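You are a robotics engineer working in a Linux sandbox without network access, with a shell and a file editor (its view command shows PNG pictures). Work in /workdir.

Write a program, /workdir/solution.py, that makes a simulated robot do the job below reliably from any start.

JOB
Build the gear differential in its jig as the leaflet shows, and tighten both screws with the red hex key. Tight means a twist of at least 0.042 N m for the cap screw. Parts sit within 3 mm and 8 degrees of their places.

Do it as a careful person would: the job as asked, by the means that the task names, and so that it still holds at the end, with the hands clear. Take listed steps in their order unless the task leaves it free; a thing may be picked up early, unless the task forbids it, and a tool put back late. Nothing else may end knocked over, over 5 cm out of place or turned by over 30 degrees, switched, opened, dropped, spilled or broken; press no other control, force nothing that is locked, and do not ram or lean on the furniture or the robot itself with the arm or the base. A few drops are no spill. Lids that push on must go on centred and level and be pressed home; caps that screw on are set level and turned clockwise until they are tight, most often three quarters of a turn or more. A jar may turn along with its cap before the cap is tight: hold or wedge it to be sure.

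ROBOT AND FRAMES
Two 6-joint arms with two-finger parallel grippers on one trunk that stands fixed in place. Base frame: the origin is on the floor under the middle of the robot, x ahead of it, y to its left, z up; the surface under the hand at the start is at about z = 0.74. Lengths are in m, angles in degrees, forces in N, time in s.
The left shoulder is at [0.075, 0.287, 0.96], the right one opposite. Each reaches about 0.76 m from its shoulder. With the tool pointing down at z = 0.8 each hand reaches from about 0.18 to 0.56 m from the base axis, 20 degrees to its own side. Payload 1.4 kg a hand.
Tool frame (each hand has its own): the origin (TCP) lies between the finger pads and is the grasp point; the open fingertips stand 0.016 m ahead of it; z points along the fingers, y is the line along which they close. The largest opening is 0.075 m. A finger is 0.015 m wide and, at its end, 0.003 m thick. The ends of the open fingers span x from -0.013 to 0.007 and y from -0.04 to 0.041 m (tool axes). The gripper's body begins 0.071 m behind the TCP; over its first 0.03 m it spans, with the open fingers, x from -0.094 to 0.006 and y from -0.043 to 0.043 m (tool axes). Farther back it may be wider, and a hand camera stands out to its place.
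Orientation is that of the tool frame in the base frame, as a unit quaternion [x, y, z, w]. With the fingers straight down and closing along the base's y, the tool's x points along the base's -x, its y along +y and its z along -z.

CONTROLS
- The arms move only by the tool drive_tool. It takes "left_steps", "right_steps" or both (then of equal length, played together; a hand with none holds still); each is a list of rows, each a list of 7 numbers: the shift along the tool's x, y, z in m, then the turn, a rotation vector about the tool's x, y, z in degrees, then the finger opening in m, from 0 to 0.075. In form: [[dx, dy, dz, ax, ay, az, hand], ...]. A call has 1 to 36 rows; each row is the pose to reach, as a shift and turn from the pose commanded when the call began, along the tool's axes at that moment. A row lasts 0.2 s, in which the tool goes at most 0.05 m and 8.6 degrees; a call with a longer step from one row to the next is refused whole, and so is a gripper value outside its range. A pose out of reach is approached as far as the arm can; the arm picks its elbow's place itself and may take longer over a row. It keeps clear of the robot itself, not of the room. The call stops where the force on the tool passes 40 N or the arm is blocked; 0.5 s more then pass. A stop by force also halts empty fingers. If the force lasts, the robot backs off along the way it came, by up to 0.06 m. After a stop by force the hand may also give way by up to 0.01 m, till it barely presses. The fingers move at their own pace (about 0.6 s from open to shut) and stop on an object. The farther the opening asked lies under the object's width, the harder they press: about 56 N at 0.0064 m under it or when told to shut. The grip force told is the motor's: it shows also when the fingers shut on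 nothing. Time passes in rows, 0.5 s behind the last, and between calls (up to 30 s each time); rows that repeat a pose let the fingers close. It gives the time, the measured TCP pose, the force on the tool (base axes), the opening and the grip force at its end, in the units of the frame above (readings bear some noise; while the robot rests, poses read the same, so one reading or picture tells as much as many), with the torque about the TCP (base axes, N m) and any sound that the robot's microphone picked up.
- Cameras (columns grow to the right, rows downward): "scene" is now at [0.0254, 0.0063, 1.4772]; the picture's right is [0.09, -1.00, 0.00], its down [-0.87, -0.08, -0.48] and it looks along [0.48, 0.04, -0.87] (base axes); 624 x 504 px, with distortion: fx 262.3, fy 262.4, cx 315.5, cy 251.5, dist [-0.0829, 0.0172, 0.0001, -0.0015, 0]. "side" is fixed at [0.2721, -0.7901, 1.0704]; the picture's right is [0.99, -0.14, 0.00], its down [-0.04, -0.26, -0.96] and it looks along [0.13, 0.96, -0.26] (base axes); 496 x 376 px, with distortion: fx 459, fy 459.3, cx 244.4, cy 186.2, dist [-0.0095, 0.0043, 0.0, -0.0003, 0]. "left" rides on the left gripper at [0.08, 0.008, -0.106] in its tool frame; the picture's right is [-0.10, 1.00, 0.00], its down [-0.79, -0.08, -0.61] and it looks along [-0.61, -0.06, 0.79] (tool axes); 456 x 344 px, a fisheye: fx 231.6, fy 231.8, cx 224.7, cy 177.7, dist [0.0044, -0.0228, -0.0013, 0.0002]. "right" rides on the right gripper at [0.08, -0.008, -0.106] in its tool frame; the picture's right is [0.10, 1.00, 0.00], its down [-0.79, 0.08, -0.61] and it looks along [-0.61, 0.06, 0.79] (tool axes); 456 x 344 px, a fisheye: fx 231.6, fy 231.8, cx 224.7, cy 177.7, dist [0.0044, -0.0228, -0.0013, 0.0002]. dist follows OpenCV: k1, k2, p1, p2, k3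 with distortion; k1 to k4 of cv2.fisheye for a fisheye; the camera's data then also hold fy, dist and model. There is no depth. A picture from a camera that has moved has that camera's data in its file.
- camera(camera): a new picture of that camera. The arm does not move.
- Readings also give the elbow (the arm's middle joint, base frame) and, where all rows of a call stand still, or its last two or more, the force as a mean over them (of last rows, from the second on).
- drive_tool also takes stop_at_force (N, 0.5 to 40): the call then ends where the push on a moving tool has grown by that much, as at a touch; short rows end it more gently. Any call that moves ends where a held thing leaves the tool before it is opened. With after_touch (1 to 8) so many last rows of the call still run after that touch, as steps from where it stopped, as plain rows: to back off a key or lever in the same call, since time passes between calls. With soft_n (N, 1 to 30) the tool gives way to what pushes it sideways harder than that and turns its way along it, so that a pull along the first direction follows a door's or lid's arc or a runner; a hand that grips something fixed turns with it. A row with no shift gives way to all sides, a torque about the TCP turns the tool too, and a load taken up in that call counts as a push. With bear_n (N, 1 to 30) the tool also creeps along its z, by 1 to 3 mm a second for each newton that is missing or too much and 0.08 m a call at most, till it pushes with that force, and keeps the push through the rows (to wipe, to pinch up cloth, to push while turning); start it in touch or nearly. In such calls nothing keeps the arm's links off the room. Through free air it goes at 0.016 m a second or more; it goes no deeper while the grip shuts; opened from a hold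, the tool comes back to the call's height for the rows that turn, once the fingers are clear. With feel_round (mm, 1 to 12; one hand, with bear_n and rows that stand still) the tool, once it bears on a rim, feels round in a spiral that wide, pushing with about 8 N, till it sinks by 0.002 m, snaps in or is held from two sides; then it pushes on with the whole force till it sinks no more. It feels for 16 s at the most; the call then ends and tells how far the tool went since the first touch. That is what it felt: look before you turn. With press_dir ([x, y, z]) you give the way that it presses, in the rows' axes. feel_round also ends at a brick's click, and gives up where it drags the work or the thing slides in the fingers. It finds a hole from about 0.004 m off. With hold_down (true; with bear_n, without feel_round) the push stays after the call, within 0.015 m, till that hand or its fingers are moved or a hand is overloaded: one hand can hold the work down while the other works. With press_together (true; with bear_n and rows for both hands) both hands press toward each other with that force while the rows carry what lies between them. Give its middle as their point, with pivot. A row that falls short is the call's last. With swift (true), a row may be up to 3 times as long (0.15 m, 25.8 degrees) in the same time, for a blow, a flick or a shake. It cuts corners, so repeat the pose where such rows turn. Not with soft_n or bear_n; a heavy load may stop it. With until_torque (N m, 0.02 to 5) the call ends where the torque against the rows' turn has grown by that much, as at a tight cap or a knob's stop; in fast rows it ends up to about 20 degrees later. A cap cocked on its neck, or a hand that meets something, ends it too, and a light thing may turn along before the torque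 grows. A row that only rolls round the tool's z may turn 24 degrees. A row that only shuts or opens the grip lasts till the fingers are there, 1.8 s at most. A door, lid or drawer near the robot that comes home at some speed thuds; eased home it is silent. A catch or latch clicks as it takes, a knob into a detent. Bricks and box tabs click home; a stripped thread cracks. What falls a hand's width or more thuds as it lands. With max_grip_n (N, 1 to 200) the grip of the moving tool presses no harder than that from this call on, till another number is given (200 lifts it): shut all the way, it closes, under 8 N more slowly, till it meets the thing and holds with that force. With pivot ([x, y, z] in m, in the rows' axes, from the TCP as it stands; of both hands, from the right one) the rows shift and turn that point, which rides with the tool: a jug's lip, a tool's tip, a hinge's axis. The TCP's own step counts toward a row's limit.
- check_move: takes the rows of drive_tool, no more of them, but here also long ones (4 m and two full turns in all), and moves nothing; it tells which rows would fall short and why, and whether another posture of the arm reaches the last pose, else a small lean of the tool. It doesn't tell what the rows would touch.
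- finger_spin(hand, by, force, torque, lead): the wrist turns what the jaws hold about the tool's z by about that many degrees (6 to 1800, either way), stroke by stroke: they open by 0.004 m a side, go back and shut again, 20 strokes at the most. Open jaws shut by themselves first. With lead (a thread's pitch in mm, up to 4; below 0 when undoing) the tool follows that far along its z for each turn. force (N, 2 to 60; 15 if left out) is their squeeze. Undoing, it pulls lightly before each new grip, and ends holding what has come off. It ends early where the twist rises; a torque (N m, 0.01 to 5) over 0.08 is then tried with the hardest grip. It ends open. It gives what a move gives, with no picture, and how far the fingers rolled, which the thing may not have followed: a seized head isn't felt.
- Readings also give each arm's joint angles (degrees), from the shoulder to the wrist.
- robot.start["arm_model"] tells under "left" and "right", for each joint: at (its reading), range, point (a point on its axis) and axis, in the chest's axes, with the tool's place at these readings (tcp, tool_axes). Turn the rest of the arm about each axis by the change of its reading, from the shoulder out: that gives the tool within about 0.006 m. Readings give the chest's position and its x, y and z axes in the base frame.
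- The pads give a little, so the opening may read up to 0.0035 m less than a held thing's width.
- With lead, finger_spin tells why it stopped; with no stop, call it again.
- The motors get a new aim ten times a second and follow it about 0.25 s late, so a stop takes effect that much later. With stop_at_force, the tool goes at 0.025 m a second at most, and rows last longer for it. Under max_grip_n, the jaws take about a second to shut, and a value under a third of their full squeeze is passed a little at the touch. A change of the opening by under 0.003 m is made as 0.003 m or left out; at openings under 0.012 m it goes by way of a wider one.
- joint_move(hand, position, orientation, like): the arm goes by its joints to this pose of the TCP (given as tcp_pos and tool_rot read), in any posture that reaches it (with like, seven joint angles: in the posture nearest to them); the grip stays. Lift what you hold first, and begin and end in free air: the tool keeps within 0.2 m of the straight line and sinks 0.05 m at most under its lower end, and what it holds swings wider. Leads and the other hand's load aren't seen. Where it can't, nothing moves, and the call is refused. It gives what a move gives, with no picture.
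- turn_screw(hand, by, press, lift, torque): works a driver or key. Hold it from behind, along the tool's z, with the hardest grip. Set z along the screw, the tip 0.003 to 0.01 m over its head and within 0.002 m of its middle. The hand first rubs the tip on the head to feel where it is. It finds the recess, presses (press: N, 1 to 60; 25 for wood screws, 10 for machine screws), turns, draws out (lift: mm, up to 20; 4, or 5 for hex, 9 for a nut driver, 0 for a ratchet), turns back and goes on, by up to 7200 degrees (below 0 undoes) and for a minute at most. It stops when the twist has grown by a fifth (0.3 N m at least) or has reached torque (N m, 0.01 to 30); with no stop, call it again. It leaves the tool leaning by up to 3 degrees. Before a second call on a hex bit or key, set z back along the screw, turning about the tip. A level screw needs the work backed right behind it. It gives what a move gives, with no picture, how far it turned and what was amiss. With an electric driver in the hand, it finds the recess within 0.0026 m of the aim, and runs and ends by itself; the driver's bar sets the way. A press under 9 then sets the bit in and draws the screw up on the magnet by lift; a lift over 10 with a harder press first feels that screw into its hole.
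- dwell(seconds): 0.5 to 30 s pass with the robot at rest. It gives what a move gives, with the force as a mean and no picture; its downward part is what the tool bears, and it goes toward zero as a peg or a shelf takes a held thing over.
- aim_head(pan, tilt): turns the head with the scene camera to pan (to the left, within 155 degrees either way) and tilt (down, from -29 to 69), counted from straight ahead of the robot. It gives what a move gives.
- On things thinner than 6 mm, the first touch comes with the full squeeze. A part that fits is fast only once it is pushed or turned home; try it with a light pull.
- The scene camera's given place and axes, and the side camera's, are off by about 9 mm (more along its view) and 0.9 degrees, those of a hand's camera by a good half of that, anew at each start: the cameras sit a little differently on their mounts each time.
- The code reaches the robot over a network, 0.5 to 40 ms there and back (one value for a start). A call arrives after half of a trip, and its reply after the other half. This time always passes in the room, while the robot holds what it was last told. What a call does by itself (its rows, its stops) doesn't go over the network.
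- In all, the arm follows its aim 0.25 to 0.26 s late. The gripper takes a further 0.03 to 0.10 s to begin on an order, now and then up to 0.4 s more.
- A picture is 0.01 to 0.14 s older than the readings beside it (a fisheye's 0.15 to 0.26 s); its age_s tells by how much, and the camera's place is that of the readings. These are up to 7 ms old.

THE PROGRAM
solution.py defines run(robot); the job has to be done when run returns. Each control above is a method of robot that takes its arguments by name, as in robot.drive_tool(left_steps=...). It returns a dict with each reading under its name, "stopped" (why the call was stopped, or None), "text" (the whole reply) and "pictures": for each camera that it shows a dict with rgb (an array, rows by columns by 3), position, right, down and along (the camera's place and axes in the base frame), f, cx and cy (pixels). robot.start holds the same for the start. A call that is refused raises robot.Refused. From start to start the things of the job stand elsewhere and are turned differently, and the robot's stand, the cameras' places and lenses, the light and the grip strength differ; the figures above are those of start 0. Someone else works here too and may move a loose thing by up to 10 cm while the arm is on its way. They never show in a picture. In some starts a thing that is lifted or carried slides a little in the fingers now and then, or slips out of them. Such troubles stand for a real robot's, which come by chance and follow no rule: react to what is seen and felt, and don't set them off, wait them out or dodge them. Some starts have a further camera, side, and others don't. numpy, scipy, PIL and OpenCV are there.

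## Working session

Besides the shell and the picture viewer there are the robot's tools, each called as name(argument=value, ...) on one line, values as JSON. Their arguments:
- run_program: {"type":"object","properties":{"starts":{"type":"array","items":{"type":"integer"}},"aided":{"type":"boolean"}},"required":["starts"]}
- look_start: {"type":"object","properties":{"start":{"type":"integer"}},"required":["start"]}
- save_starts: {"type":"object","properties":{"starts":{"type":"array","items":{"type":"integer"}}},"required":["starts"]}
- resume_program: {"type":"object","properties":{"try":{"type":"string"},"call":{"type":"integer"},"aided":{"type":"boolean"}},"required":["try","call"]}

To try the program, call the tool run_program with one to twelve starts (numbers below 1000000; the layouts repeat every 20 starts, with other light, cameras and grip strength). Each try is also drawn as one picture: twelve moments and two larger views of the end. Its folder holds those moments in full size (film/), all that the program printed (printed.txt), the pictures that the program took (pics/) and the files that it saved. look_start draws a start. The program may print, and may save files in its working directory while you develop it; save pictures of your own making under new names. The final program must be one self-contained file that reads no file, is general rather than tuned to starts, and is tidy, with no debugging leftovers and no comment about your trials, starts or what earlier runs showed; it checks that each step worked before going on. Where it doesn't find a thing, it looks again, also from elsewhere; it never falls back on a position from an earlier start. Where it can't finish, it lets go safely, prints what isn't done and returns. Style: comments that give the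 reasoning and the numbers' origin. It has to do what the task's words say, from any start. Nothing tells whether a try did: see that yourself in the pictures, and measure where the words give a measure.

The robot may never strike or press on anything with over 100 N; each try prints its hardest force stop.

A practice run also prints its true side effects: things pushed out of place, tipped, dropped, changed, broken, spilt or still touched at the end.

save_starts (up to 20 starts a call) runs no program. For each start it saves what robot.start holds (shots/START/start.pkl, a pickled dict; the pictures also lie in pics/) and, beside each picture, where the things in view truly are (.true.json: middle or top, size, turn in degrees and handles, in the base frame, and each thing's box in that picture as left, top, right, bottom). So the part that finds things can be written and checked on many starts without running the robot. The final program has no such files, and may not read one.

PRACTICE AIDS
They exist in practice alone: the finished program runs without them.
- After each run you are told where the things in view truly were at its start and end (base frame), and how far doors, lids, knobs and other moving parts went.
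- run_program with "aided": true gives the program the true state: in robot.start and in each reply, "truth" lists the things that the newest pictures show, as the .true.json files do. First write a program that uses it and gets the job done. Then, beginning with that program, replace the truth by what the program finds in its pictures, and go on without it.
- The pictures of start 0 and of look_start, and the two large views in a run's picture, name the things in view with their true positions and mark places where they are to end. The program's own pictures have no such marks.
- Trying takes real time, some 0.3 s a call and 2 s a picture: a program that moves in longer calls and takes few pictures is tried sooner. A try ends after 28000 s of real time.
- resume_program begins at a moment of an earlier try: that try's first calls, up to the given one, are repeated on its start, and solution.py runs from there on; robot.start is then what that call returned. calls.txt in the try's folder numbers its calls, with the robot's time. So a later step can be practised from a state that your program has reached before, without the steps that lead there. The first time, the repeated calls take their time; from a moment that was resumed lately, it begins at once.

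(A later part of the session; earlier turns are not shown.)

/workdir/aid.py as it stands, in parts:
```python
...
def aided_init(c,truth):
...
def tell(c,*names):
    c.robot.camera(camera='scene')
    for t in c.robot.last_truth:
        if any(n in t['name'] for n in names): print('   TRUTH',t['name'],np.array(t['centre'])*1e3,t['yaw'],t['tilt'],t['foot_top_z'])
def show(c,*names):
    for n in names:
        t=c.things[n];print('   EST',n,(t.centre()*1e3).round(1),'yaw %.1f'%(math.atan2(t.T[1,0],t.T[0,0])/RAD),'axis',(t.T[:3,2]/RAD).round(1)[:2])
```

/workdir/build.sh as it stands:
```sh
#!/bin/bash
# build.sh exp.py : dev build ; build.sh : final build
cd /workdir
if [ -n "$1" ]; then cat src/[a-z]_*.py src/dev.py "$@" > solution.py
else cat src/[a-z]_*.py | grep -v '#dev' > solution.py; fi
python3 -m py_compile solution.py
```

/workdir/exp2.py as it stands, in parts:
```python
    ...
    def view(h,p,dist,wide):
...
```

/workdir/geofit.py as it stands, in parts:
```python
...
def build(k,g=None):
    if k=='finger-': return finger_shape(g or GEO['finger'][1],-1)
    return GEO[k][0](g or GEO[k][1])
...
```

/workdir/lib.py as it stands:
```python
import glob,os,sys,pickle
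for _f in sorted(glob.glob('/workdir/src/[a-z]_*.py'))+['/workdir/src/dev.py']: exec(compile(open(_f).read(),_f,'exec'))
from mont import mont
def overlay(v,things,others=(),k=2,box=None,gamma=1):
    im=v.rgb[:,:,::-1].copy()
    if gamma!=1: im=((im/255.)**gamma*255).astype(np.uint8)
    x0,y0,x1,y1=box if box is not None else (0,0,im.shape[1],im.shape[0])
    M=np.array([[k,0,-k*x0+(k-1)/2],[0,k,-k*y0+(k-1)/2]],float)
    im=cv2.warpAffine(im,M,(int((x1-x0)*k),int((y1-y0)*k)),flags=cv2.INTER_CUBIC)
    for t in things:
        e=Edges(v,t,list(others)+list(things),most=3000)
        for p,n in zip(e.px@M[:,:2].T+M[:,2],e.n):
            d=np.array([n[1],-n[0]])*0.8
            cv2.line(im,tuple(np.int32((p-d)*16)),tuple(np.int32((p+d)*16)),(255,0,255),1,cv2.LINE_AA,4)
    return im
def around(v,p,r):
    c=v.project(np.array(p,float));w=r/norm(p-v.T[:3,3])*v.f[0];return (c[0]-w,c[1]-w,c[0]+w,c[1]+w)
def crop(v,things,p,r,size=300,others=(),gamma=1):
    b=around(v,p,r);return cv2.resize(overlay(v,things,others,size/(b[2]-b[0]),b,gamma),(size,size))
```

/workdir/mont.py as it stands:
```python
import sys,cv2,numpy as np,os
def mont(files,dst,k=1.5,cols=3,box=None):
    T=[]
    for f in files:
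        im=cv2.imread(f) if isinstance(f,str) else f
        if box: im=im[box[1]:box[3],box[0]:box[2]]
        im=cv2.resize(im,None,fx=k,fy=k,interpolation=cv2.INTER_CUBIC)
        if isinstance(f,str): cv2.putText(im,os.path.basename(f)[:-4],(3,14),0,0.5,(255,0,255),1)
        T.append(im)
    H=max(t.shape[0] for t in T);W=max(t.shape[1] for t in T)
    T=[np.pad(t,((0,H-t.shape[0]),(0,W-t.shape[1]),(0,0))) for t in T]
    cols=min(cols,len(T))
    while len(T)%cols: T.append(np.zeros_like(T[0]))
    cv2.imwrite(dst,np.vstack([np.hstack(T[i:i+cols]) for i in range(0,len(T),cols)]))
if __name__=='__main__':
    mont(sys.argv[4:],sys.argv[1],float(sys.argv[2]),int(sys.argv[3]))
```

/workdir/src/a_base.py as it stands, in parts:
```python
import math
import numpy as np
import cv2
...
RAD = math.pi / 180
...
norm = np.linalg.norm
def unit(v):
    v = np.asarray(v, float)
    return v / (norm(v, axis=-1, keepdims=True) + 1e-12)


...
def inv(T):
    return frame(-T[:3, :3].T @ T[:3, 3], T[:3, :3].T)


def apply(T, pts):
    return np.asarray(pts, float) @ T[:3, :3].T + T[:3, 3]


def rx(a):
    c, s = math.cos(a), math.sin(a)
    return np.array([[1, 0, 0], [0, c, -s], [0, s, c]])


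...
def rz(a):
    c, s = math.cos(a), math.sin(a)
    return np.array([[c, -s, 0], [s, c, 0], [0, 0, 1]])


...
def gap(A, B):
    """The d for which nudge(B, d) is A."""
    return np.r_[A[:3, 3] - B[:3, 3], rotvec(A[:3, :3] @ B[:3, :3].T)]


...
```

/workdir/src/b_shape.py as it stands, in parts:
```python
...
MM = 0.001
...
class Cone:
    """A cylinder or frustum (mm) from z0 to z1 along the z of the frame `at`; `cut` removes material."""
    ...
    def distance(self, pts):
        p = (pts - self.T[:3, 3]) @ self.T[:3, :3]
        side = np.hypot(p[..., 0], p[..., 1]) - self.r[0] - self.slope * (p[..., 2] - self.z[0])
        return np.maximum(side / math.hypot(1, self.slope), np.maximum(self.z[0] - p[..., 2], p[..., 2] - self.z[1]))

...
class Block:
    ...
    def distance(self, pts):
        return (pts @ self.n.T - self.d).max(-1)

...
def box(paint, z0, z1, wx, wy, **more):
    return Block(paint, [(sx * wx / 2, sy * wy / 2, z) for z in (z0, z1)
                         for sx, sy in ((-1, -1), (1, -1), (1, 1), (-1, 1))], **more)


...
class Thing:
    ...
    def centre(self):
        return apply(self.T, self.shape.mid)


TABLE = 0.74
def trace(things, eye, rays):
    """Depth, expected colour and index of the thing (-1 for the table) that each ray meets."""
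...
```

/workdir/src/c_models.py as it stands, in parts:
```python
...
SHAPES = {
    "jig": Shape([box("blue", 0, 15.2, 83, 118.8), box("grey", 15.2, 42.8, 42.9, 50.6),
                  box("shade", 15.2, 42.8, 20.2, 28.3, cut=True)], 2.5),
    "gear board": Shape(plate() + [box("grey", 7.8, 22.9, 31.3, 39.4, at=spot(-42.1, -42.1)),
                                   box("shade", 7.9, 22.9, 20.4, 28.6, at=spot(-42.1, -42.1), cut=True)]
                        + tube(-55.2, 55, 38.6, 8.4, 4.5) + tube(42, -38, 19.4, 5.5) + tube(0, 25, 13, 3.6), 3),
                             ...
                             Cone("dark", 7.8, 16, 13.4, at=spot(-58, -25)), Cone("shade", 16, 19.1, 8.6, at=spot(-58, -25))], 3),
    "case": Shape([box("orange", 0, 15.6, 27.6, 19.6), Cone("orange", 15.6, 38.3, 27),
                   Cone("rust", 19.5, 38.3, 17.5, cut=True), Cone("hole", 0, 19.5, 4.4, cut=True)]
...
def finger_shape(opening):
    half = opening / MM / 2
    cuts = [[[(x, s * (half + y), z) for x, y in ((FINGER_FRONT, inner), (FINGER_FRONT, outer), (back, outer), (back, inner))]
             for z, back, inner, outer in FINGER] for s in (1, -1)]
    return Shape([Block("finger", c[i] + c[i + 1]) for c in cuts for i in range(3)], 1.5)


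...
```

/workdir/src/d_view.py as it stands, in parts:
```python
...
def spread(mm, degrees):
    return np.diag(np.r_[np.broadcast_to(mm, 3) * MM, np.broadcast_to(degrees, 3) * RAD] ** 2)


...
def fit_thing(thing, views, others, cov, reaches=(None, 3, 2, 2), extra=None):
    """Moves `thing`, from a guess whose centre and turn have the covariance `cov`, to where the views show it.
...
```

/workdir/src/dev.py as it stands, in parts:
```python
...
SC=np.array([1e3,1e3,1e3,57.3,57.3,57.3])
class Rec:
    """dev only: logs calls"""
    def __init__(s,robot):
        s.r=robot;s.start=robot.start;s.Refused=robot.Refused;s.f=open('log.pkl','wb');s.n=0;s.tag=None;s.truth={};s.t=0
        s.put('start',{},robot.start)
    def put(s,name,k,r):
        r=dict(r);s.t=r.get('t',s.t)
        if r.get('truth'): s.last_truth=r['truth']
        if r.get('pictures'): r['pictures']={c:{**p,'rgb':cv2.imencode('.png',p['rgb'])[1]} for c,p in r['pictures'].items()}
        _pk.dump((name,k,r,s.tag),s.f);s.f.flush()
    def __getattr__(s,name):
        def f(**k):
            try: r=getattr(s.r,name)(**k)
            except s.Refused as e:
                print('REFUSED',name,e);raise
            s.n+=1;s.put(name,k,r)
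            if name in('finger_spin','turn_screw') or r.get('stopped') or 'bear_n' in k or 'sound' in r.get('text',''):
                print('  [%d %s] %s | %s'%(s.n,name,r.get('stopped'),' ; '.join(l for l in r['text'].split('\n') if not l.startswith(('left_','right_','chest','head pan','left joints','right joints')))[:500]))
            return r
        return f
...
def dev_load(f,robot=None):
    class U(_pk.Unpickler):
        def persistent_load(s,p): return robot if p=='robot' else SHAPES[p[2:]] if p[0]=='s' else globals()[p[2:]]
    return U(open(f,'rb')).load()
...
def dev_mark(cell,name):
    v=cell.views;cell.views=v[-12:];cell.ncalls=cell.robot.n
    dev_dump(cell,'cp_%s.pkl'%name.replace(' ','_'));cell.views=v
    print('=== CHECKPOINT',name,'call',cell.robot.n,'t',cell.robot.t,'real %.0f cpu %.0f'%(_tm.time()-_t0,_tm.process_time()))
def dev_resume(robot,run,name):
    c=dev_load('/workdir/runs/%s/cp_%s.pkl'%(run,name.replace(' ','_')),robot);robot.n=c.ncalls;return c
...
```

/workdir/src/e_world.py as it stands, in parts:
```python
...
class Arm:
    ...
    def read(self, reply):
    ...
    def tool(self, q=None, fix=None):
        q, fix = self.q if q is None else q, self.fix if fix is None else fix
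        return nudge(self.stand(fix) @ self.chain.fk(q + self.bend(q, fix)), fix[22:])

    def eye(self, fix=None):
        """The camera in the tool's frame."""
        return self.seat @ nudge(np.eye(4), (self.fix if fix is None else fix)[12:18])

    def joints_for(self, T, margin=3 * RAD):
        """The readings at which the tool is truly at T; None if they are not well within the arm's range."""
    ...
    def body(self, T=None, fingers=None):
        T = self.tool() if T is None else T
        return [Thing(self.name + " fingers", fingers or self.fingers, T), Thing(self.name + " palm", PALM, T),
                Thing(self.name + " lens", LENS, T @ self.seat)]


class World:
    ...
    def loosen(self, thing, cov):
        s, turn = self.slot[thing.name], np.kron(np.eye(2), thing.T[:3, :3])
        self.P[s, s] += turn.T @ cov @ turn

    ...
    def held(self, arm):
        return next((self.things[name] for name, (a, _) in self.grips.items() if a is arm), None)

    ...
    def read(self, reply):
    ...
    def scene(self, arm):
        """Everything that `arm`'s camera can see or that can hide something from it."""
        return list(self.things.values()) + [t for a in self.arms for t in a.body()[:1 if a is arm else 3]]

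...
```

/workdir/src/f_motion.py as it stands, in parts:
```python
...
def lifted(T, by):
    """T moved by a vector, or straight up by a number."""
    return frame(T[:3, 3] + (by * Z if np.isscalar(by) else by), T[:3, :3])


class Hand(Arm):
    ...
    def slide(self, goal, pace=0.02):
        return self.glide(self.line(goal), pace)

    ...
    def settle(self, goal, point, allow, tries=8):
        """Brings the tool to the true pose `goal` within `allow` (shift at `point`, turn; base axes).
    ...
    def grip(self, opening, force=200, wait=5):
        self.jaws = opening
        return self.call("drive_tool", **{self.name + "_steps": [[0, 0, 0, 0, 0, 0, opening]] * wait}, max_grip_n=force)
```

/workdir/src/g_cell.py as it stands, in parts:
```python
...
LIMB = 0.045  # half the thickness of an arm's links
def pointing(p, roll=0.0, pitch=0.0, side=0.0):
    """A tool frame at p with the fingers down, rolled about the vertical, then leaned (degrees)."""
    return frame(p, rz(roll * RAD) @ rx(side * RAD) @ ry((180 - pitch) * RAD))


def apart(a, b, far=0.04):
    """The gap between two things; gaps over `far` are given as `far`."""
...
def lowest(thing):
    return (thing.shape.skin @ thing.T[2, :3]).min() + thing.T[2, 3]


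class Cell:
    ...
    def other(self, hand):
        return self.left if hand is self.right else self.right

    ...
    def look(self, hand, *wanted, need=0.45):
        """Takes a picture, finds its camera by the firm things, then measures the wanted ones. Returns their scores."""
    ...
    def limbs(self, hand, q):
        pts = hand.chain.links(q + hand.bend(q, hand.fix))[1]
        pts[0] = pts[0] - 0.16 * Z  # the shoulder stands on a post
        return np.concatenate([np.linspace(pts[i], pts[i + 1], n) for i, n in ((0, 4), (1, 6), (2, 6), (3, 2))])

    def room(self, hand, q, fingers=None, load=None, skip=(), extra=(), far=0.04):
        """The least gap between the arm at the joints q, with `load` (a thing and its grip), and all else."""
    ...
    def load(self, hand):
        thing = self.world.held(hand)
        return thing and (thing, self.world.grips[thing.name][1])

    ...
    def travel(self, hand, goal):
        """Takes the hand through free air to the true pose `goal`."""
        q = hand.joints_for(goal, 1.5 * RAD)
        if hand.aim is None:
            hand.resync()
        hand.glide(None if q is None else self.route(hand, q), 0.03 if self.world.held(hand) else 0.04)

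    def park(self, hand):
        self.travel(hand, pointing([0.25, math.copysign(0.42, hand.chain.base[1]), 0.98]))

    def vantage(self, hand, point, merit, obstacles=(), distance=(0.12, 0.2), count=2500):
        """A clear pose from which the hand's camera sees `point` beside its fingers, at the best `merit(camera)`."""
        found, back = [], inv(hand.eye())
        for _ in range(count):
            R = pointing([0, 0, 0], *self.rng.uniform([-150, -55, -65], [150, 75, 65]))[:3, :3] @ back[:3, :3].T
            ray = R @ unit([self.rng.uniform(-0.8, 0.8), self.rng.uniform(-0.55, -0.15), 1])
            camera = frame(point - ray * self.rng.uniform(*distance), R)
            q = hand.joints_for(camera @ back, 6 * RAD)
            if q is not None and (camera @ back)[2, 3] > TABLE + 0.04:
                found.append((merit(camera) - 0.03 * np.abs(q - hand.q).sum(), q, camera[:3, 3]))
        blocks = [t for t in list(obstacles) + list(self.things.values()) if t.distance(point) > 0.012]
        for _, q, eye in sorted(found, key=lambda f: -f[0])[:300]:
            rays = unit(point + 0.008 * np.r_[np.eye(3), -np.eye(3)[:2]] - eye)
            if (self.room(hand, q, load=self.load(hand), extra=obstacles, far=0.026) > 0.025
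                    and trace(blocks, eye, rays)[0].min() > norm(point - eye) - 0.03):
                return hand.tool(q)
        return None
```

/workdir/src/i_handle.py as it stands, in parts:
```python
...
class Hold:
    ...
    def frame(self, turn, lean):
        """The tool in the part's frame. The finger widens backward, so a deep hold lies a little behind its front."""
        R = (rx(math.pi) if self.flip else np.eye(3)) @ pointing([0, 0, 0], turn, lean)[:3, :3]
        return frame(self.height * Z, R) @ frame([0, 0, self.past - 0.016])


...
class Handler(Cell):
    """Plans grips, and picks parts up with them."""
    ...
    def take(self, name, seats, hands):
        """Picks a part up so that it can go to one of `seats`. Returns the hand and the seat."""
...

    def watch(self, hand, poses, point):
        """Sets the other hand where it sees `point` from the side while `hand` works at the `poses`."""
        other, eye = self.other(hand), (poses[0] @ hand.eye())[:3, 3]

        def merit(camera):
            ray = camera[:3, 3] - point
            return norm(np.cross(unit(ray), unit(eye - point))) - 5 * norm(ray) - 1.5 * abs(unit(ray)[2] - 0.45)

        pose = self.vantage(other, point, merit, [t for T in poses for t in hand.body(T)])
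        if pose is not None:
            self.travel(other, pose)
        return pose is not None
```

```bash
cd /workdir && R=$(ls -d runs/* | tail -1); grep -n -A28 'CHECKPOINT cal' $R/printed.txt | cut -c1-230
```

```text
9:=== CHECKPOINT cal call 22 t 47.1 real 26 cpu 3
10-plan case left -0.24 [-45.  23. 128.  28.   2.   9.] [-44.  46.  79.  53.   2.   1.] 0.07
11- look 24 left gear board 0.95|jig 0.76|case 0.63 [ 0.7 -0.7 -0.9 -0.2  0.  -0.3] v3.1 m1
12- look 26 left gear board 0.95|jig 0.65|case 0.62 [ 0.4 -0.5 -0.7  0.1  0.2  0. ] v0.8 m2
13-  settle 0 [ 1.18  0.41 -0.03  0.01 -0.02  0.34]
14- look 28 left gear board 0.95|jig 0.43|case 0.56 [-0.  -0.3  0.1  0.   0.2  0. ] v0.9 m1
15-  settle 7 [ 0.49 -0.55  0.65  0.03  0.02 -0.05]
16- look 36 left gear board 0.94|jig 0.87|case 0.57 [ 0.  -0.1 -0.1  0.1  0.   0.1] v0.8 m0
17-  settle 4 [-0.01  0.2   0.45  0.19  0.22 -0.1 ]
18-gripped 0.0529 [ 0.1  0.1 -0.4 -0.2 -0.2  0.2]
19- look 43 left gear board 0.95|jig 0.75|case 0.57 [ 0.4 -0.3 -0.5 -0.1 -0.3  0.2] v3.2 m0
20-in hand 0.0529 [-0.2 -0.1 -0.1 -0.1 -0.   0. ]
21-watch False
22- look 45 left gear board 0.95|jig 0.68|flange board 0.91|case 0.63 [-0.  -0.  -0.1 -0.1  0.1 -0.1] v0.5 m0
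23- look 47 left gear board 0.96|jig 0.61|flange board 0.89|case 0.60 [ 0.1 -0.1 -0.2 -0.  -0.1  0. ] v0.5 m0
24-   own  [-2.3 -0.5 -0.1 -0.   0.  -0. ]
25-  settle 4 [-0.3   0.08  0.66  0.34  0.15  0.02]
26- look 52 left gear board 0.96|jig 0.49|flange board 0.88|case 0.61 [ 0.  -0.  -0.1 -0.  -0.  -0. ] v0.4 m0
27-   own  [ 0.7  0.3 -0.6 -0.3 -0.2  0. ]
28-  settle 1 [-0.34 -0.11  0.7   0.4   0.04 -0.05]
29- look 54 left gear board 0.96|jig 0.48|flange board 0.90|case 0.62 [ 0.  -0.  -0.1 -0.   0.   0. ] v0.4 m0
30-   own  [ 0.4  0.2 -0.7 -0.4 -0.   0.1]
31-=== CHECKPOINT case hover call 54 t 91.4 real 56 cpu 7
32- look 56 left gear board 0.96|jig 0.55|flange board 0.92|case 0.62 [-0.2  0.2  0.3  0.2  0.5  0.1] v5.7 m0
33- look 57 right flange board 0.92|jig 0.64|gear board 0.98|case 0.47 [ 2.1  6.3 -3.  -0.  -0.1  0. ] v0.5 m2
34-   AT [ 0.5  0.5 13.4 -0.   0.3  0.3] F [ 0.2 -0.3 -0.7] open 0.0529
35- look 59 left gear board 0.95|jig 0.61|flange board 0.91|case 0.64 [ 0.4 -0.4 -0.7 -0.1 -0.4 -0.2] v5.7 m0
36- look 60 right flange board 0.93|jig 0.73|gear board 0.98|case 0.46 [ 0.6  1.2 -0.9  0.1  0.  -0. ] v0.5 m0
37-   AT [ 0.1 -0.6  3.8  0.1 -0.4 -0.2] F [ 0.2  1.9 -1.2] open 0.0529
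```

```bash
cd /workdir && python3 show.py 010 26 36 43 54 59 65 71 72 -r 55 -s 320
```

```text
[26, 36, 43, 54, 59, 65, 71, 72]
```

View /workdir/view/a.png

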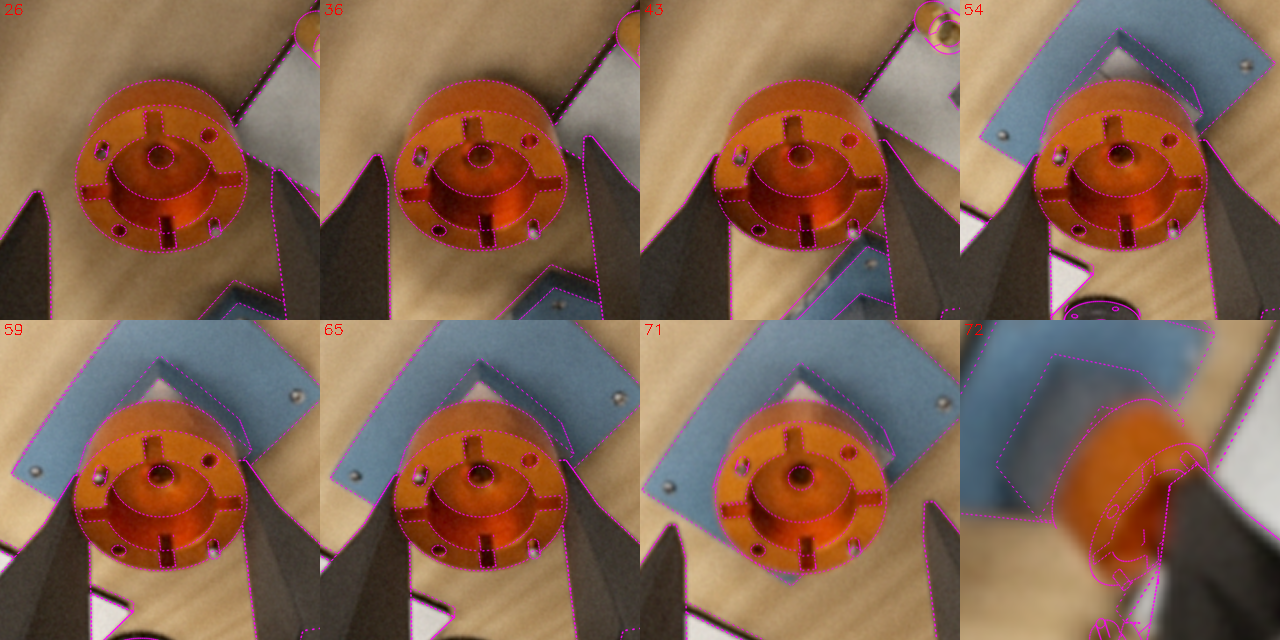

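```bash
cd /workdir && cat > t8.py <<'E'
from lib import *
import time
c=dev_load('runs/010_start1/cp_case_hover.pkl')
hand=c.left;other=c.right;point=apply(c.seat,0*Z)+0.0196*Z+0.02*Z
obst=hand.body()
back=inv(other.eye());n=0;st=[]
t0=time.time()
for _ in range(6000):
    a=c.rng.uniform([-150, -55, -65], [150, 75, 65])
    R = pointing([0, 0, 0], *a)[:3, :3] @ back[:3, :3].T
    u=[c.rng.uniform(-0.9, 0.9), c.rng.uniform(-0.6, -0.0), 1]
    ray = R @ unit(u);d=c.rng.uniform(.12,.25)
    camera = frame(point - ray * d, R)
    q = other.joints_for(camera @ back, 6 * RAD)
    if q is None or (camera@back)[2,3]<TABLE+.04: continue
    r=c.room(other,q,far=.026)
    st.append((r,d,ray[2],math.atan2(-ray[1],-ray[0])/RAD,*a,*u[:2]))
st=np.array(st);print(len(st),time.time()-t0,(st[:,0]>.025).sum(),(st[:,0]>.01).sum())
g=st[st[:,0]>.02];print(g[np.argsort(g[:,1])[:25]].round(2))
E
python3 t8.py
```

```text
1912 5.538530111312866 3 30
[[   0.02    0.19   -0.62 -166.28  132.22  -40.31  -10.77   -0.8    -0.53]
 [   0.02    0.23   -0.15  178.3   -57.68    7.76   61.52    0.22   -0.15]
 [   0.02    0.23   -0.48 -125.89  143.18  -24.01  -31.82   -0.63   -0.28]
 [   0.03    0.24   -0.29 -169.02   83.11   -3.66  -46.85   -0.51   -0.31]
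 [   0.02    0.24   -0.05 -173.04   33.8    73.65   24.35   -0.54   -0.26]
 [   0.03    0.24   -0.02 -148.25   69.89   62.58  -13.65   -0.86   -0.49]
 [   0.03    0.25   -0.4   -73.75   31.46   11.19   32.38    0.7    -0.54]]
```

```bash
cd /workdir && cat > t8.py <<'E'
from lib import *
import time
c=dev_load('runs/010_start1/cp_case_hover.pkl')
hand=c.left;other=c.right;point=apply(c.seat,0*Z)+0.0196*Z+0.02*Z
back=inv(other.eye());n=0;st=[]
theirs,body=c.limbs(hand,hand.q),hand.body()
for _ in range(6000):
    a=c.rng.uniform([-150, -55, -65], [150, 75, 65])
    R = pointing([0, 0, 0], *a)[:3, :3] @ back[:3, :3].T
    u=[c.rng.uniform(-0.9, 0.9), c.rng.uniform(-0.6, -0.0), 1]
    ray = R @ unit(u);d=c.rng.uniform(.12,.25)
    camera = frame(point - ray * d, R)
    q = other.joints_for(camera @ back, 6 * RAD)
    if q is None or (camera@back)[2,3]<TABLE+.04: continue
    own=other.body(other.tool(q));limbs=c.limbs(other,q)
    st.append((min(lowest(t)-TABLE for t in own),min(t.distance(limbs[:7]).min()-LIMB for t in own),norm(limbs[:, None] - theirs, axis=2).min() - 2 * LIMB,min(t.distance(limbs).min() - LIMB for t in body),min(t.distance(theirs).min() - LIMB for t in own),min(apart(a, b, .05) for a in own for b in body),min(apart(a,b) for a in own for b in c.things.values()),d,ray[2],math.atan2(-ray[1],-ray[0])/RAD,*a,*u[:2]))
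st=np.array(st);print((st[:,:7]>.025).mean(0))
m=st[:,:7].min(1);g=st[m>.015];print(len(g));print(g[np.argsort(g[:,7])[:20]].round(2))
print(hand.tool(),hand.tool()@hand.eye())
E
python3 t8.py
```

```text
[0.899 1.    0.591 0.442 0.202 0.05  0.476]
67
[[   0.03    0.1     0.17    0.08    0.06    0.03    0.03    0.16   -0.43 -122.05  144.07   -4.42  -53.07   -0.24   -0.59]
 [   0.02    0.08    0.16    0.09    0.06    0.02    0.02    0.16   -0.35 -108.74  149.59    0.93  -48.63   -0.43   -0.55]
 [   0.03    0.14    0.16    0.08    0.02    0.02    0.02    0.16    0.04 -160.37   36.28   69.38  -49.37   -0.26   -0.56]
 [   0.04    0.09    0.12    0.04    0.03    0.02    0.04    0.18   -0.38 -109.78  129.68   19.81  -24.2    -0.81   -0.49]
 [   0.02    0.12    0.08    0.06    0.07    0.02    0.02    0.18   -0.6  -159.1   126.38  -35.28  -34.13   -0.37   -0.3 ]
 [   0.04    0.11    0.09    0.07    0.04    0.02    0.03    0.18   -0.76 -170.93  148.92  -39.32  -32.46    0.05   -0.52]
 [   0.02    0.15    0.03    0.05    0.04    0.02    0.04    0.19   -0.7   166.61  142.5   -50.1   -11.48   -0.19   -0.57]
 [   0.04    0.1     0.09    0.06    0.02    0.02    0.04    0.19   -0.39 -156.36   88.11    6.3   -40.47   -0.47   -0.38]
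 [   0.02    0.13    0.06    0.06    0.06    0.04    0.04    0.19   -0.62 -166.28  132.22  -40.31  -10.77   -0.8    -0.53]
 [   0.02    0.09    0.16    0.08    0.04    0.02    0.02    0.2     0.06 -125.16   68.38   63.26  -27.09   -0.29   -0.27]
 [   0.03    0.08    0.1     0.03    0.04    0.02    0.02    0.2    -0.26  -95.46  131.78   20.95  -20.76   -0.78   -0.16]
 [   0.03    0.06    0.14    0.06    0.06    0.04    0.02    0.2    -0.21 -168.33  -50.4    22.62   27.23    0.89   -0.3 ]
 [   0.03    0.07    0.11    0.04    0.03    0.02    0.03    0.2    -0.36 -111.7   121.83   14.26  -17.19   -0.86   -0.2 ]
 [   0.04    0.13    0.05    0.03    0.06    0.02    0.04    0.2    -0.75 -161.32  126.9   -45.41  -16.17   -0.49   -0.13]
 [   0.05    0.08    0.13    0.05    0.02    0.03    0.04    0.2    -0.5  -118.44  130.39    5.34  -21.15   -0.81   -0.45]
 [   0.08    0.09    0.08    0.06    0.02    0.03    0.04    0.21   -0.71 -127.81  126.49   -8.15  -17.9    -0.55   -0.36]
 [   0.06    0.1     0.16    0.08    0.02    0.02    0.04    0.21   -0.6  -149.79  148.01  -40.47  -63.59    0.21   -0.32]
 [   0.04    0.08    0.12    0.08    0.04    0.02    0.03    0.21   -0.54 -135.18  124.12  -23.64  -31.14   -0.55   -0.11]
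 [   0.06    0.08    0.13    0.04    0.04    0.02    0.03    0.21   -0.16 -170.39  -33.3    40.75   21.97    0.65   -0.24]
 [   0.03    0.07    0.16    0.08    0.08    0.03    0.02    0.21    0.01 -166.19  -24.81   50.78   30.03    0.63   -0.28]]
[[-0.709  0.705 -0.     0.355]
 [ 0.705  0.709 -0.006  0.021]
 [-0.004 -0.004 -1.     0.825]
 [ 0.     0.     0.     1.   ]] [[ 0.773  0.501  0.39   0.307]
 [ 0.635 -0.609 -0.475  0.081]
 [-0.     0.615 -0.789  0.929]
 [ 0.     0.     0.     1.   ]]
```

```bash
cd /workdir && python3 - <<'E'
s=open('/workdir/src/c_models.py').read()
s=s.replace('box("orange", 0, 15.6, 27.6, 19.6), Cone("orange", 15.6, 38.3, 27)','box("orange", 0, 14.5, 27.6, 19.6), Cone("orange", 14.5, 38.3, 27)')
open('/workdir/src/c_models.py','w').write(s)
s=open('/workdir/src/g_cell.py').read()
a=s.index("    def vantage(")
s=s[:a]+'''    def vantage(self, hand, point, merit, distance=0.15, obstacles=()):
        """A clear pose from which the hand's camera sees `point` beside its fingers, at a good `merit(camera)`."""
        back = inv(hand.eye())
        blocks = [t for t in list(obstacles) + list(self.things.values()) if t.distance(point) > 0.03]
        # Roll, pitch and lean of the tool, where in the picture the point lies, and its distance.
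        lo, hi = np.array([-170, -55, -65, -0.7, -0.55, distance]), np.array([170, 75, 65, 0.7, -0.1, distance + 0.1])

        def judge(x):
            R = pointing([0, 0, 0], *x[:3])[:3, :3] @ back[:3, :3].T
            camera = frame(point - R @ unit([x[3], x[4], 1]) * x[5], R)
            q = hand.joints_for(camera @ back, 6 * RAD)
            if q is None:
                return -99, x, None
            lack = 0.025 - self.room(hand, q, load=self.load(hand), extra=obstacles, far=0.025)
            rays = unit(point + 0.008 * np.r_[np.eye(3), -np.eye(3)[:2]] - camera[:3, 3])
            hidden = np.mean(trace(blocks, camera[:3, 3], rays)[0] < x[5] - 0.03)
            return (merit(camera) - 6 * x[5] - 0.04 * np.abs(q - hand.q).sum() - 150 * lack - 2 * hidden, x,
                    camera @ back if lack < 0.006 else None)

        best = [judge(x) for x in self.rng.uniform(lo, hi, (250, 6))]
        for width in (0.12, 0.08, 0.05, 0.03):
            best = sorted(best, key=lambda found: -found[0])[:8]
            best += [judge(np.clip(x + width * (hi - lo) * self.rng.standard_normal(6), lo, hi)) for _, x, _ in best * 7]
        return max(best, key=lambda found: found[0])[2]
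'''
open('/workdir/src/g_cell.py','w').write(s)
s=open('/workdir/src/i_handle.py').read()
a=s.index("\n    def watch(")
open('/workdir/src/i_handle.py','w').write(s[:a])
E
cat >> aid.py <<'E'
def seats_of(T,n): return [T@frame(R=rz(2*math.pi*k/n)) for k in range(n)]
def warm(c):
    for h in c.hands: c.park(h)
    J=c.things['jig'].T[:3,3]
    for h,s in((c.left,1),(c.right,-1)):
        for p,roll,pitch,side,op in(([-.06,.16,.2],0,0,0,.075),([-.03,.07,.16],-40,10,0,.02),([-.05,.2,.14],50,0,-20,.02),([0,.12,.17],-80,0,0,.05)):
            h.jaws=op;T=pointing(J+np.array(p)*[1,s,1],roll*s,pitch,side*s)
            try: c.travel(h,T)
            except Trouble as e: print(e);continue
            c.look(h)
        c.park(h)
def watch(c,hand,poses,point):
    other,eye=c.other(hand),(poses[0]@hand.eye())[:3,3]
    def merit(camera):
        ray=camera[:3,3]-point
        return norm(np.cross(unit(ray),unit(eye-point)))-1.5*abs(unit(ray)[2]-0.4)
    pose=c.vantage(other,point,merit,.13,[t for T in poses for t in hand.body(T)])
    if pose is not None: other.jaws=.01;c.travel(other,pose);print('watch from',((pose@other.eye())[:3,3]-point)*1e3)
    c.watching=pose is not None
def peek(c,hand,thing,seat):
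    """observer's opinion without changing the filter"""
    import copy
    if not getattr(c,'watching',0): return
    o=c.other(hand);c.look(o);v=c.views[-1];t=thing.at(thing.T.copy())
    sc,_=fit_thing(t,[v],c.world.scene(o),spread(1.5,1.5))
    d=gap(t.T,thing.T)[:3];r=unit(thing.centre()-v.T[:3,3]);d-=r*(d@r)
    print('   peek %.2f'%sc,(d*1e3).round(1))
def goal_of(c,thing,seat): return lambda z: lifted(seat@inv(c.world.grips[thing.name][1]),z)
def at(c,hand,thing,seat,loose=None,tag='AT'):
    if loose: c.world.loosen(thing,spread(*loose))
    c.look(hand,thing);print('   '+tag,(gap(thing.T,seat)*SC).round(1),'F',hand.force,'open',hand.opening);peek(c,hand,thing,seat)
def hover(c,hand,thing,seat,up,allow=(.3,.3,1.5,1,1,.7),point=0,obs=True):
    goal=goal_of(c,thing,seat)
    c.travel(hand,goal(up+0.02));c.watching=False
    if obs: watch(c,hand,[goal(up+0.02),goal(0)],apply(seat,point*Z)+up*Z)
    c.look(hand,thing);hand.slide(goal(up+.002),0.008)
    for i in range(2):
        c.look(hand,thing);hand.settle(goal(up),apply(seat,point*Z)+up*Z,np.array(allow)/SC)
    at(c,hand,thing,seat,tag='HOVER')
    return goal
def release(c,hand,thing,seat,opening,name,up=.04):
    hand.grip(opening);thing.T=seat.copy();c.world.put(thing,spread([.7,.7,2],2))
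    hand.slide(lifted(hand.tool(),up),0.01);at(c,hand,thing,seat,tag='END');tell(c,name)
    if thing.name not in c.firm and thing.name in('case','ring'): c.firm.append(thing.name)
    dev_mark(c,thing.name)
E
cat > exp5.py <<'E'
def run(robot):
    robot=Rec(robot);c=dev_resume(robot,'010_start1','case');c.firm.append('case')
    case=c.things['case'];case.T=c.things['jig'].T@frame([0,0,.0285],rz(90*RAD));c.world.put(case,spread([.2,.2,.4],[.1,.1,.5]));c.look(c.left)
    C=lambda z:case.T@frame([0,0,z*MM])
    hand,seat=c.take('lower sun',seats_of(lifted(C(-10.3),.024),24),[c.left]);thing=c.things['lower sun'];seat=lifted(seat,-.024)
    goal=hover(c,hand,thing,seat,.0298+.003);c.seat=seat;dev_mark(c,'sun hover')
    for z in(.028,.025):
        hand.slide(goal(z),0.003);at(c,hand,thing,seat,(1,2))
    release(c,hand,thing,seat,.036,'sun')
    hand,seat=c.take('cross',seats_of(lifted(C(31.5),.007)@frame(R=rz(45*RAD)),4),[c.left]);thing=c.things['cross'];seat=lifted(seat,-.007)
    goal=hover(c,hand,thing,seat,.0088+.003);c.seat=seat;dev_mark(c,'cross hover')
    for z in(.006,):
        hand.slide(goal(z),0.003);at(c,hand,thing,seat,(1,2))
    release(c,hand,thing,seat,.036,'cross')
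    hand,seat=c.take('upper sun',seats_of(C(73.3)@frame(R=rx(math.pi)),24),[c.left]);thing=c.things['upper sun']
    goal=hover(c,hand,thing,seat,.006,point=.038);c.seat=seat;dev_mark(c,'upper hover')
    for z in(.001,):
        hand.slide(goal(z),0.003);at(c,hand,thing,seat,(1,2))
    release(c,hand,thing,seat,.02,'sun')
E
./build.sh aid.py exp5.py
```

```text
(no output)
```

resume_program(try="010_start1", call=73, aided=true)

```text
start 1: the program crashed; ended at 132 s after 17 calls; force stops 0; side effects: dif sun is still touched; picture: runs/011_start1/film.png
truly, at the start (base frame, m): differential case middle [0.245, 0.128, 0.762], turned 81.0 degrees; sun gear middle [0.364, 0.384, 0.759], turned 28.0 degrees; planet cross middle [0.46, 0.142, 0.748], turned 54.0 degrees; sun gear middle [0.41, 0.285, 0.767], turned -90.0 degrees; gasket middle [0.29, -0.144, 0.758], turned -85.0 degrees; ring gear middle [0.461, -0.132, 0.75], turned 102.0 degrees; hub bearing middle [0.283, -0.215, 0.76], turned -85.0 degrees; drive cup middle [0.27, 0.192, 0.759], turned 57.0 degrees; cap screw middle [0.36, -0.135, 0.757], turned -175.0 degrees; cap screw middle [0.293, -0.259, 0.757], turned -130.0 degrees; red hex key middle [0.397, -0.229, 0.795], turned -85.0 degrees; flange board middle [0.339, -0.186, 0.762], turned -85.0 degrees; differential jig middle [0.355, 0.02, 0.761], turned -90.0 degrees; gear board middle [0.355, 0.23, 0.759], turned -90.0 degrees
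truly, at the end (base frame, m): differential case middle [0.355, 0.02, 0.791], turned 89.0 degrees; sun gear middle [0.349, 0.021, 0.827], turned -31.0 degrees; planet cross middle [0.46, 0.142, 0.748], turned 54.0 degrees; sun gear middle [0.349, 0.272, 0.767], turned -71.0 degrees; gasket middle [0.29, -0.144, 0.758], turned -85.0 degrees; ring gear middle [0.461, -0.132, 0.75], turned 102.0 degrees; hub bearing middle [0.283, -0.215, 0.76], turned -85.0 degrees; drive cup middle [0.27, 0.192, 0.759], turned 57.0 degrees; cap screw middle [0.293, -0.259, 0.757], turned -130.0 degrees; differential jig middle [0.355, 0.02, 0.761], turned -90.0 degrees; flange board middle [0.339, -0.186, 0.762], turned -85.0 degrees; gear board middle [0.355, 0.23, 0.759], turned -90.0 degrees; red hex key middle [0.397, -0.229, 0.795], turned -85.0 degrees; differential leaflet middle [0.681, 0.074, 0.873], turned -104.0 degrees; towel tray middle [0.275, -0.795, 0.755], turned -90.0 degrees
 look 74 left gear board 0.97|jig 0.66|flange board 0.94|case 0.65
plan lower sun left -1.07 [ 16.  33. 110.  36.   2.   3.] [-44.  45.  77.  57.   2.   1.] 0.044
 look 76 left gear board 0.96|lower sun 0.73 [ 0.9 -0.7 -0.1 -0.2 -0.1 -0. ] v2.9 m1
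 look 78 left gear board 0.96|lower sun 0.58 [ 0.5  0.  -0.2  0.2 -0.2 -0. ] v1.1 m1
  settle 1 [-0.7  -0.8  -2.03  0.03  0.52 -0.03]
 look 81 left gear board 0.95|lower sun 0.55 [ 0.1  0.2  0.1  0.4  0.1 -0. ] v1.1 m1
  settle 3 [ 0.07  0.15 -0.58  0.12  0.08  0.03]
 look 85 left gear board 0.95|lower sun 0.55 [ 0.2  0.2 -0.4  0.1  0.1 -0. ] v1.0 m1
  settle 1 [-0.13  0.3  -0.45 -0.05  0.13  0.12]
gripped 0.0263 [ 0.1 -0.2  0.5  0.1 -0.1 -0.1]
 look 89 left gear board 0.95|lower sun 0.66 [ 0.4 -0.2 -0.9 -0.3  0.9  0. ] v2.8 m1
in hand 0.0263 [-0.4  0.   0.8  0.2  1.  -0.1]
route right 47 -16.8 [0.025 0.025]
Traceback (most recent call last):
  File "solution.py", line 1400, in run
    goal=hover(c,hand,thing,seat,.0298+.003);c.seat=seat;dev_mark(c,'sun hover')
  File "solution.py", line 1384, in hover
    if obs: watch(c,hand,[goal(up+0.02),goal(0)],apply(seat,point*Z)+up*Z)
            ~~~~~^^^^^^^^^^^^^^^^^^^^^^^^^^^^^^^^^^^^^^^^^^^^^^^^^^^^^^^^^
  File "solution.py", line 1367, in watch
    if pose is not None: other.jaws=.01;c.travel(other,pose);print('watch from',((pose@other.eye())[:3,3]-point)*1e3)
                                        ~~~~~~~~^^^^^^^^^^^^
  File "solution.py", line 1134, in travel
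    hand.glide(None if q is None else self.route(hand, q), 0.03 if self.world.held(hand) else 0.04)
    ~~~~~~~~~~^^^^^^^^^^^^^^^^^^^^^^^^^^^^^^^^^^^^^^^^^^^^^^^^^^^^^^^^^^^^^^^^^^^^^^^^^^^^^^^^^^^^^
  File "solution.py", line 933, in glide
    raise Trouble(f"the {self.name} arm can't reach there")
<run_path>.Trouble: the right arm can't reach there
```

```bash
cd /workdir && cat > pr.sh <<'E'
#!/bin/bash
# pr.sh [run] : printed.txt without landmark scores
R=$(ls -d /workdir/runs/$1* | tail -1); echo $R
sed -E 's/(jig|gear board|flange board) [0-9.]+(\||$)//g; s/  +/ /g' $R/printed.txt | cut -c1-${W:-260}
E
chmod +x pr.sh; ./pr.sh | head -60
```

```text
/workdir/runs/011_start1
 look 74 left case 0.65
plan lower sun left -1.07 [ 16. 33. 110. 36. 2. 3.] [-44. 45. 77. 57. 2. 1.] 0.044
 look 76 left lower sun 0.73 [ 0.9 -0.7 -0.1 -0.2 -0.1 -0. ] v2.9 m1
 look 78 left lower sun 0.58 [ 0.5 0. -0.2 0.2 -0.2 -0. ] v1.1 m1
 settle 1 [-0.7 -0.8 -2.03 0.03 0.52 -0.03]
 look 81 left lower sun 0.55 [ 0.1 0.2 0.1 0.4 0.1 -0. ] v1.1 m1
 settle 3 [ 0.07 0.15 -0.58 0.12 0.08 0.03]
 look 85 left lower sun 0.55 [ 0.2 0.2 -0.4 0.1 0.1 -0. ] v1.0 m1
 settle 1 [-0.13 0.3 -0.45 -0.05 0.13 0.12]
gripped 0.0263 [ 0.1 -0.2 0.5 0.1 -0.1 -0.1]
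 look 89 left lower sun 0.66 [ 0.4 -0.2 -0.9 -0.3 0.9 0. ] v2.8 m1
in hand 0.0263 [-0.4 0. 0.8 0.2 1. -0.1]
route right 47 -16.8 [0.025 0.025]
Traceback (most recent call last):
 File "solution.py", line 1400, in run
 goal=hover(c,hand,thing,seat,.0298+.003);c.seat=seat;dev_mark(c,'sun hover')
 File "solution.py", line 1384, in hover
 if obs: watch(c,hand,[goal(up+0.02),goal(0)],apply(seat,point*Z)+up*Z)
 ~~~~~^^^^^^^^^^^^^^^^^^^^^^^^^^^^^^^^^^^^^^^^^^^^^^^^^^^^^^^^^
 File "solution.py", line 1367, in watch
 if pose is not None: other.jaws=.01;c.travel(other,pose);print('watch from',((pose@other.eye())[:3,3]-point)*1e3)
 ~~~~~~~~^^^^^^^^^^^^
 File "solution.py", line 1134, in travel
 hand.glide(None if q is None else self.route(hand, q), 0.03 if self.world.held(hand) else 0.04)
 ~~~~~~~~~~^^^^^^^^^^^^^^^^^^^^^^^^^^^^^^^^^^^^^^^^^^^^^^^^^^^^^^^^^^^^^^^^^^^^^^^^^^^^^^^^^^^^^
 File "solution.py", line 933, in glide
 raise Trouble(f"the {self.name} arm can't reach there")
<run_path>.Trouble: the right arm can't reach there
```

```bash
cd /workdir
python3 - <<'E'
s=open('/workdir/src/g_cell.py').read()
a=s.index("    def vantage(")
open('/workdir/old/vantage_cem.py','w').write(s[a:])
s=s[:a]+'''    def behold(self, hand, point, bearing, slope, distance, *wanted):
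        """Looks at `point` from about that distance, along a ray of about that bearing and slope from the vertical.

        The point comes to lie 22 degrees above the picture's middle, clear of the fingers. Returns the scores of
        the wanted things, or None if there is no such view.
        """
        eye = hand.eye()
        ray = eye[:3, :3] @ unit([0, -0.4, 1])
        changes = itertools.product(range(-120, 121, 20), range(-30, 31, 10), (0, 0.025, 0.05), (0, -20, 20))
        blocks = [t for t in self.things.values() if t.distance(point) > 0.025]
        for turn, lean, farther, side in sorted(changes, key=lambda c: norm(np.array(c) / [40, 15, 0.03, 15])):
            T = pointing(point, bearing + turn, slope + lean - 15, side) @ frame(-eye[:3, 3] - ray * (distance + farther))
            q, camera = hand.joints_for(T, 6 * RAD), apply(T, eye[:3, 3])
            if (q is not None and self.room(hand, q, SHAPES["open"], self.load(hand), far=0.025) >= 0.025
                    and trace(blocks, camera, unit(point - camera)[None])[0][0] > distance + farther - 0.03):
                hand.jaws = hand.jaws if self.world.held(hand) else 0.075
                self.travel(hand, T)
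                return self.look(hand, *wanted)
        return None
'''
open('/workdir/src/g_cell.py','w').write(s)
s=open('/workdir/src/a_base.py').read()
s=s.replace("import math\n","import itertools\nimport math\n\n")
open('/workdir/src/a_base.py','w').write(s)
s=open('/workdir/src/c_models.py').read()
s+='SHAPES["open"] = finger_shape(0.075)\n'
open('/workdir/src/c_models.py','w').write(s)
s=open('/workdir/src/dev.py').read()
s=s.replace("class Rec:","""_out=None
def print(*a,**k):
    global _out
    import builtins,sys
    if __name__=='lib' or __name__=='__main__' and 'robot_link' not in sys.argv[0]: return builtins.print(*a,**k)
    if _out is None: _out=open('out.txt','w')
    builtins.print(*a,file=_out,flush=True)
class Rec:""")
open('/workdir/src/dev.py','w').write(s)
s=open('/workdir/aid.py').read()
a=s.index("def watch(");b=s.index("def peek(")
s=s[:a]+s[b:]
s=s.replace("    if obs: watch(c,hand,[goal(up+0.02),goal(0)],apply(seat,point*Z)+up*Z)\n","")
open('/workdir/aid.py','w').write(s)
E
sed -i 's/printed.txt |/out.txt |/' pr.sh
cat > exp6.py <<'E'
def run(robot):
    robot=Rec(robot);c=Handler(robot)
    for h in c.hands: c.park(h)
    robot.aim_head(pan=0,tilt=60);robot.dwell(seconds=.5);robot.camera(camera='scene')
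    tr=robot.last_truth;aided_init(c,[t for t in tr if 'board' in t['name'] or 'jig' in t['name'] or 'leaflet' in t['name']])
    for h,b,s in((c.left,'gear board',1),(c.right,'flange board',-1)):
        B=c.things[b].T[:3,3]
        for dx,dy,bear,slope,d in((0,-.07,-10,15,.27),(.09,-.05,-45,25,.23),(-.09,-.05,-80,15,.23),(-.08,.12,20,5,.23),(.09,.12,50,25,.23)):
            r=c.behold(h,B+[dx,dy*s,0.008],bear*s,slope,d);print(r,h.q/RAD)
        c.park(h)
    dev_mark(c,'survey')
E
./build.sh aid.py exp6.py
```

```text
(no output)
```

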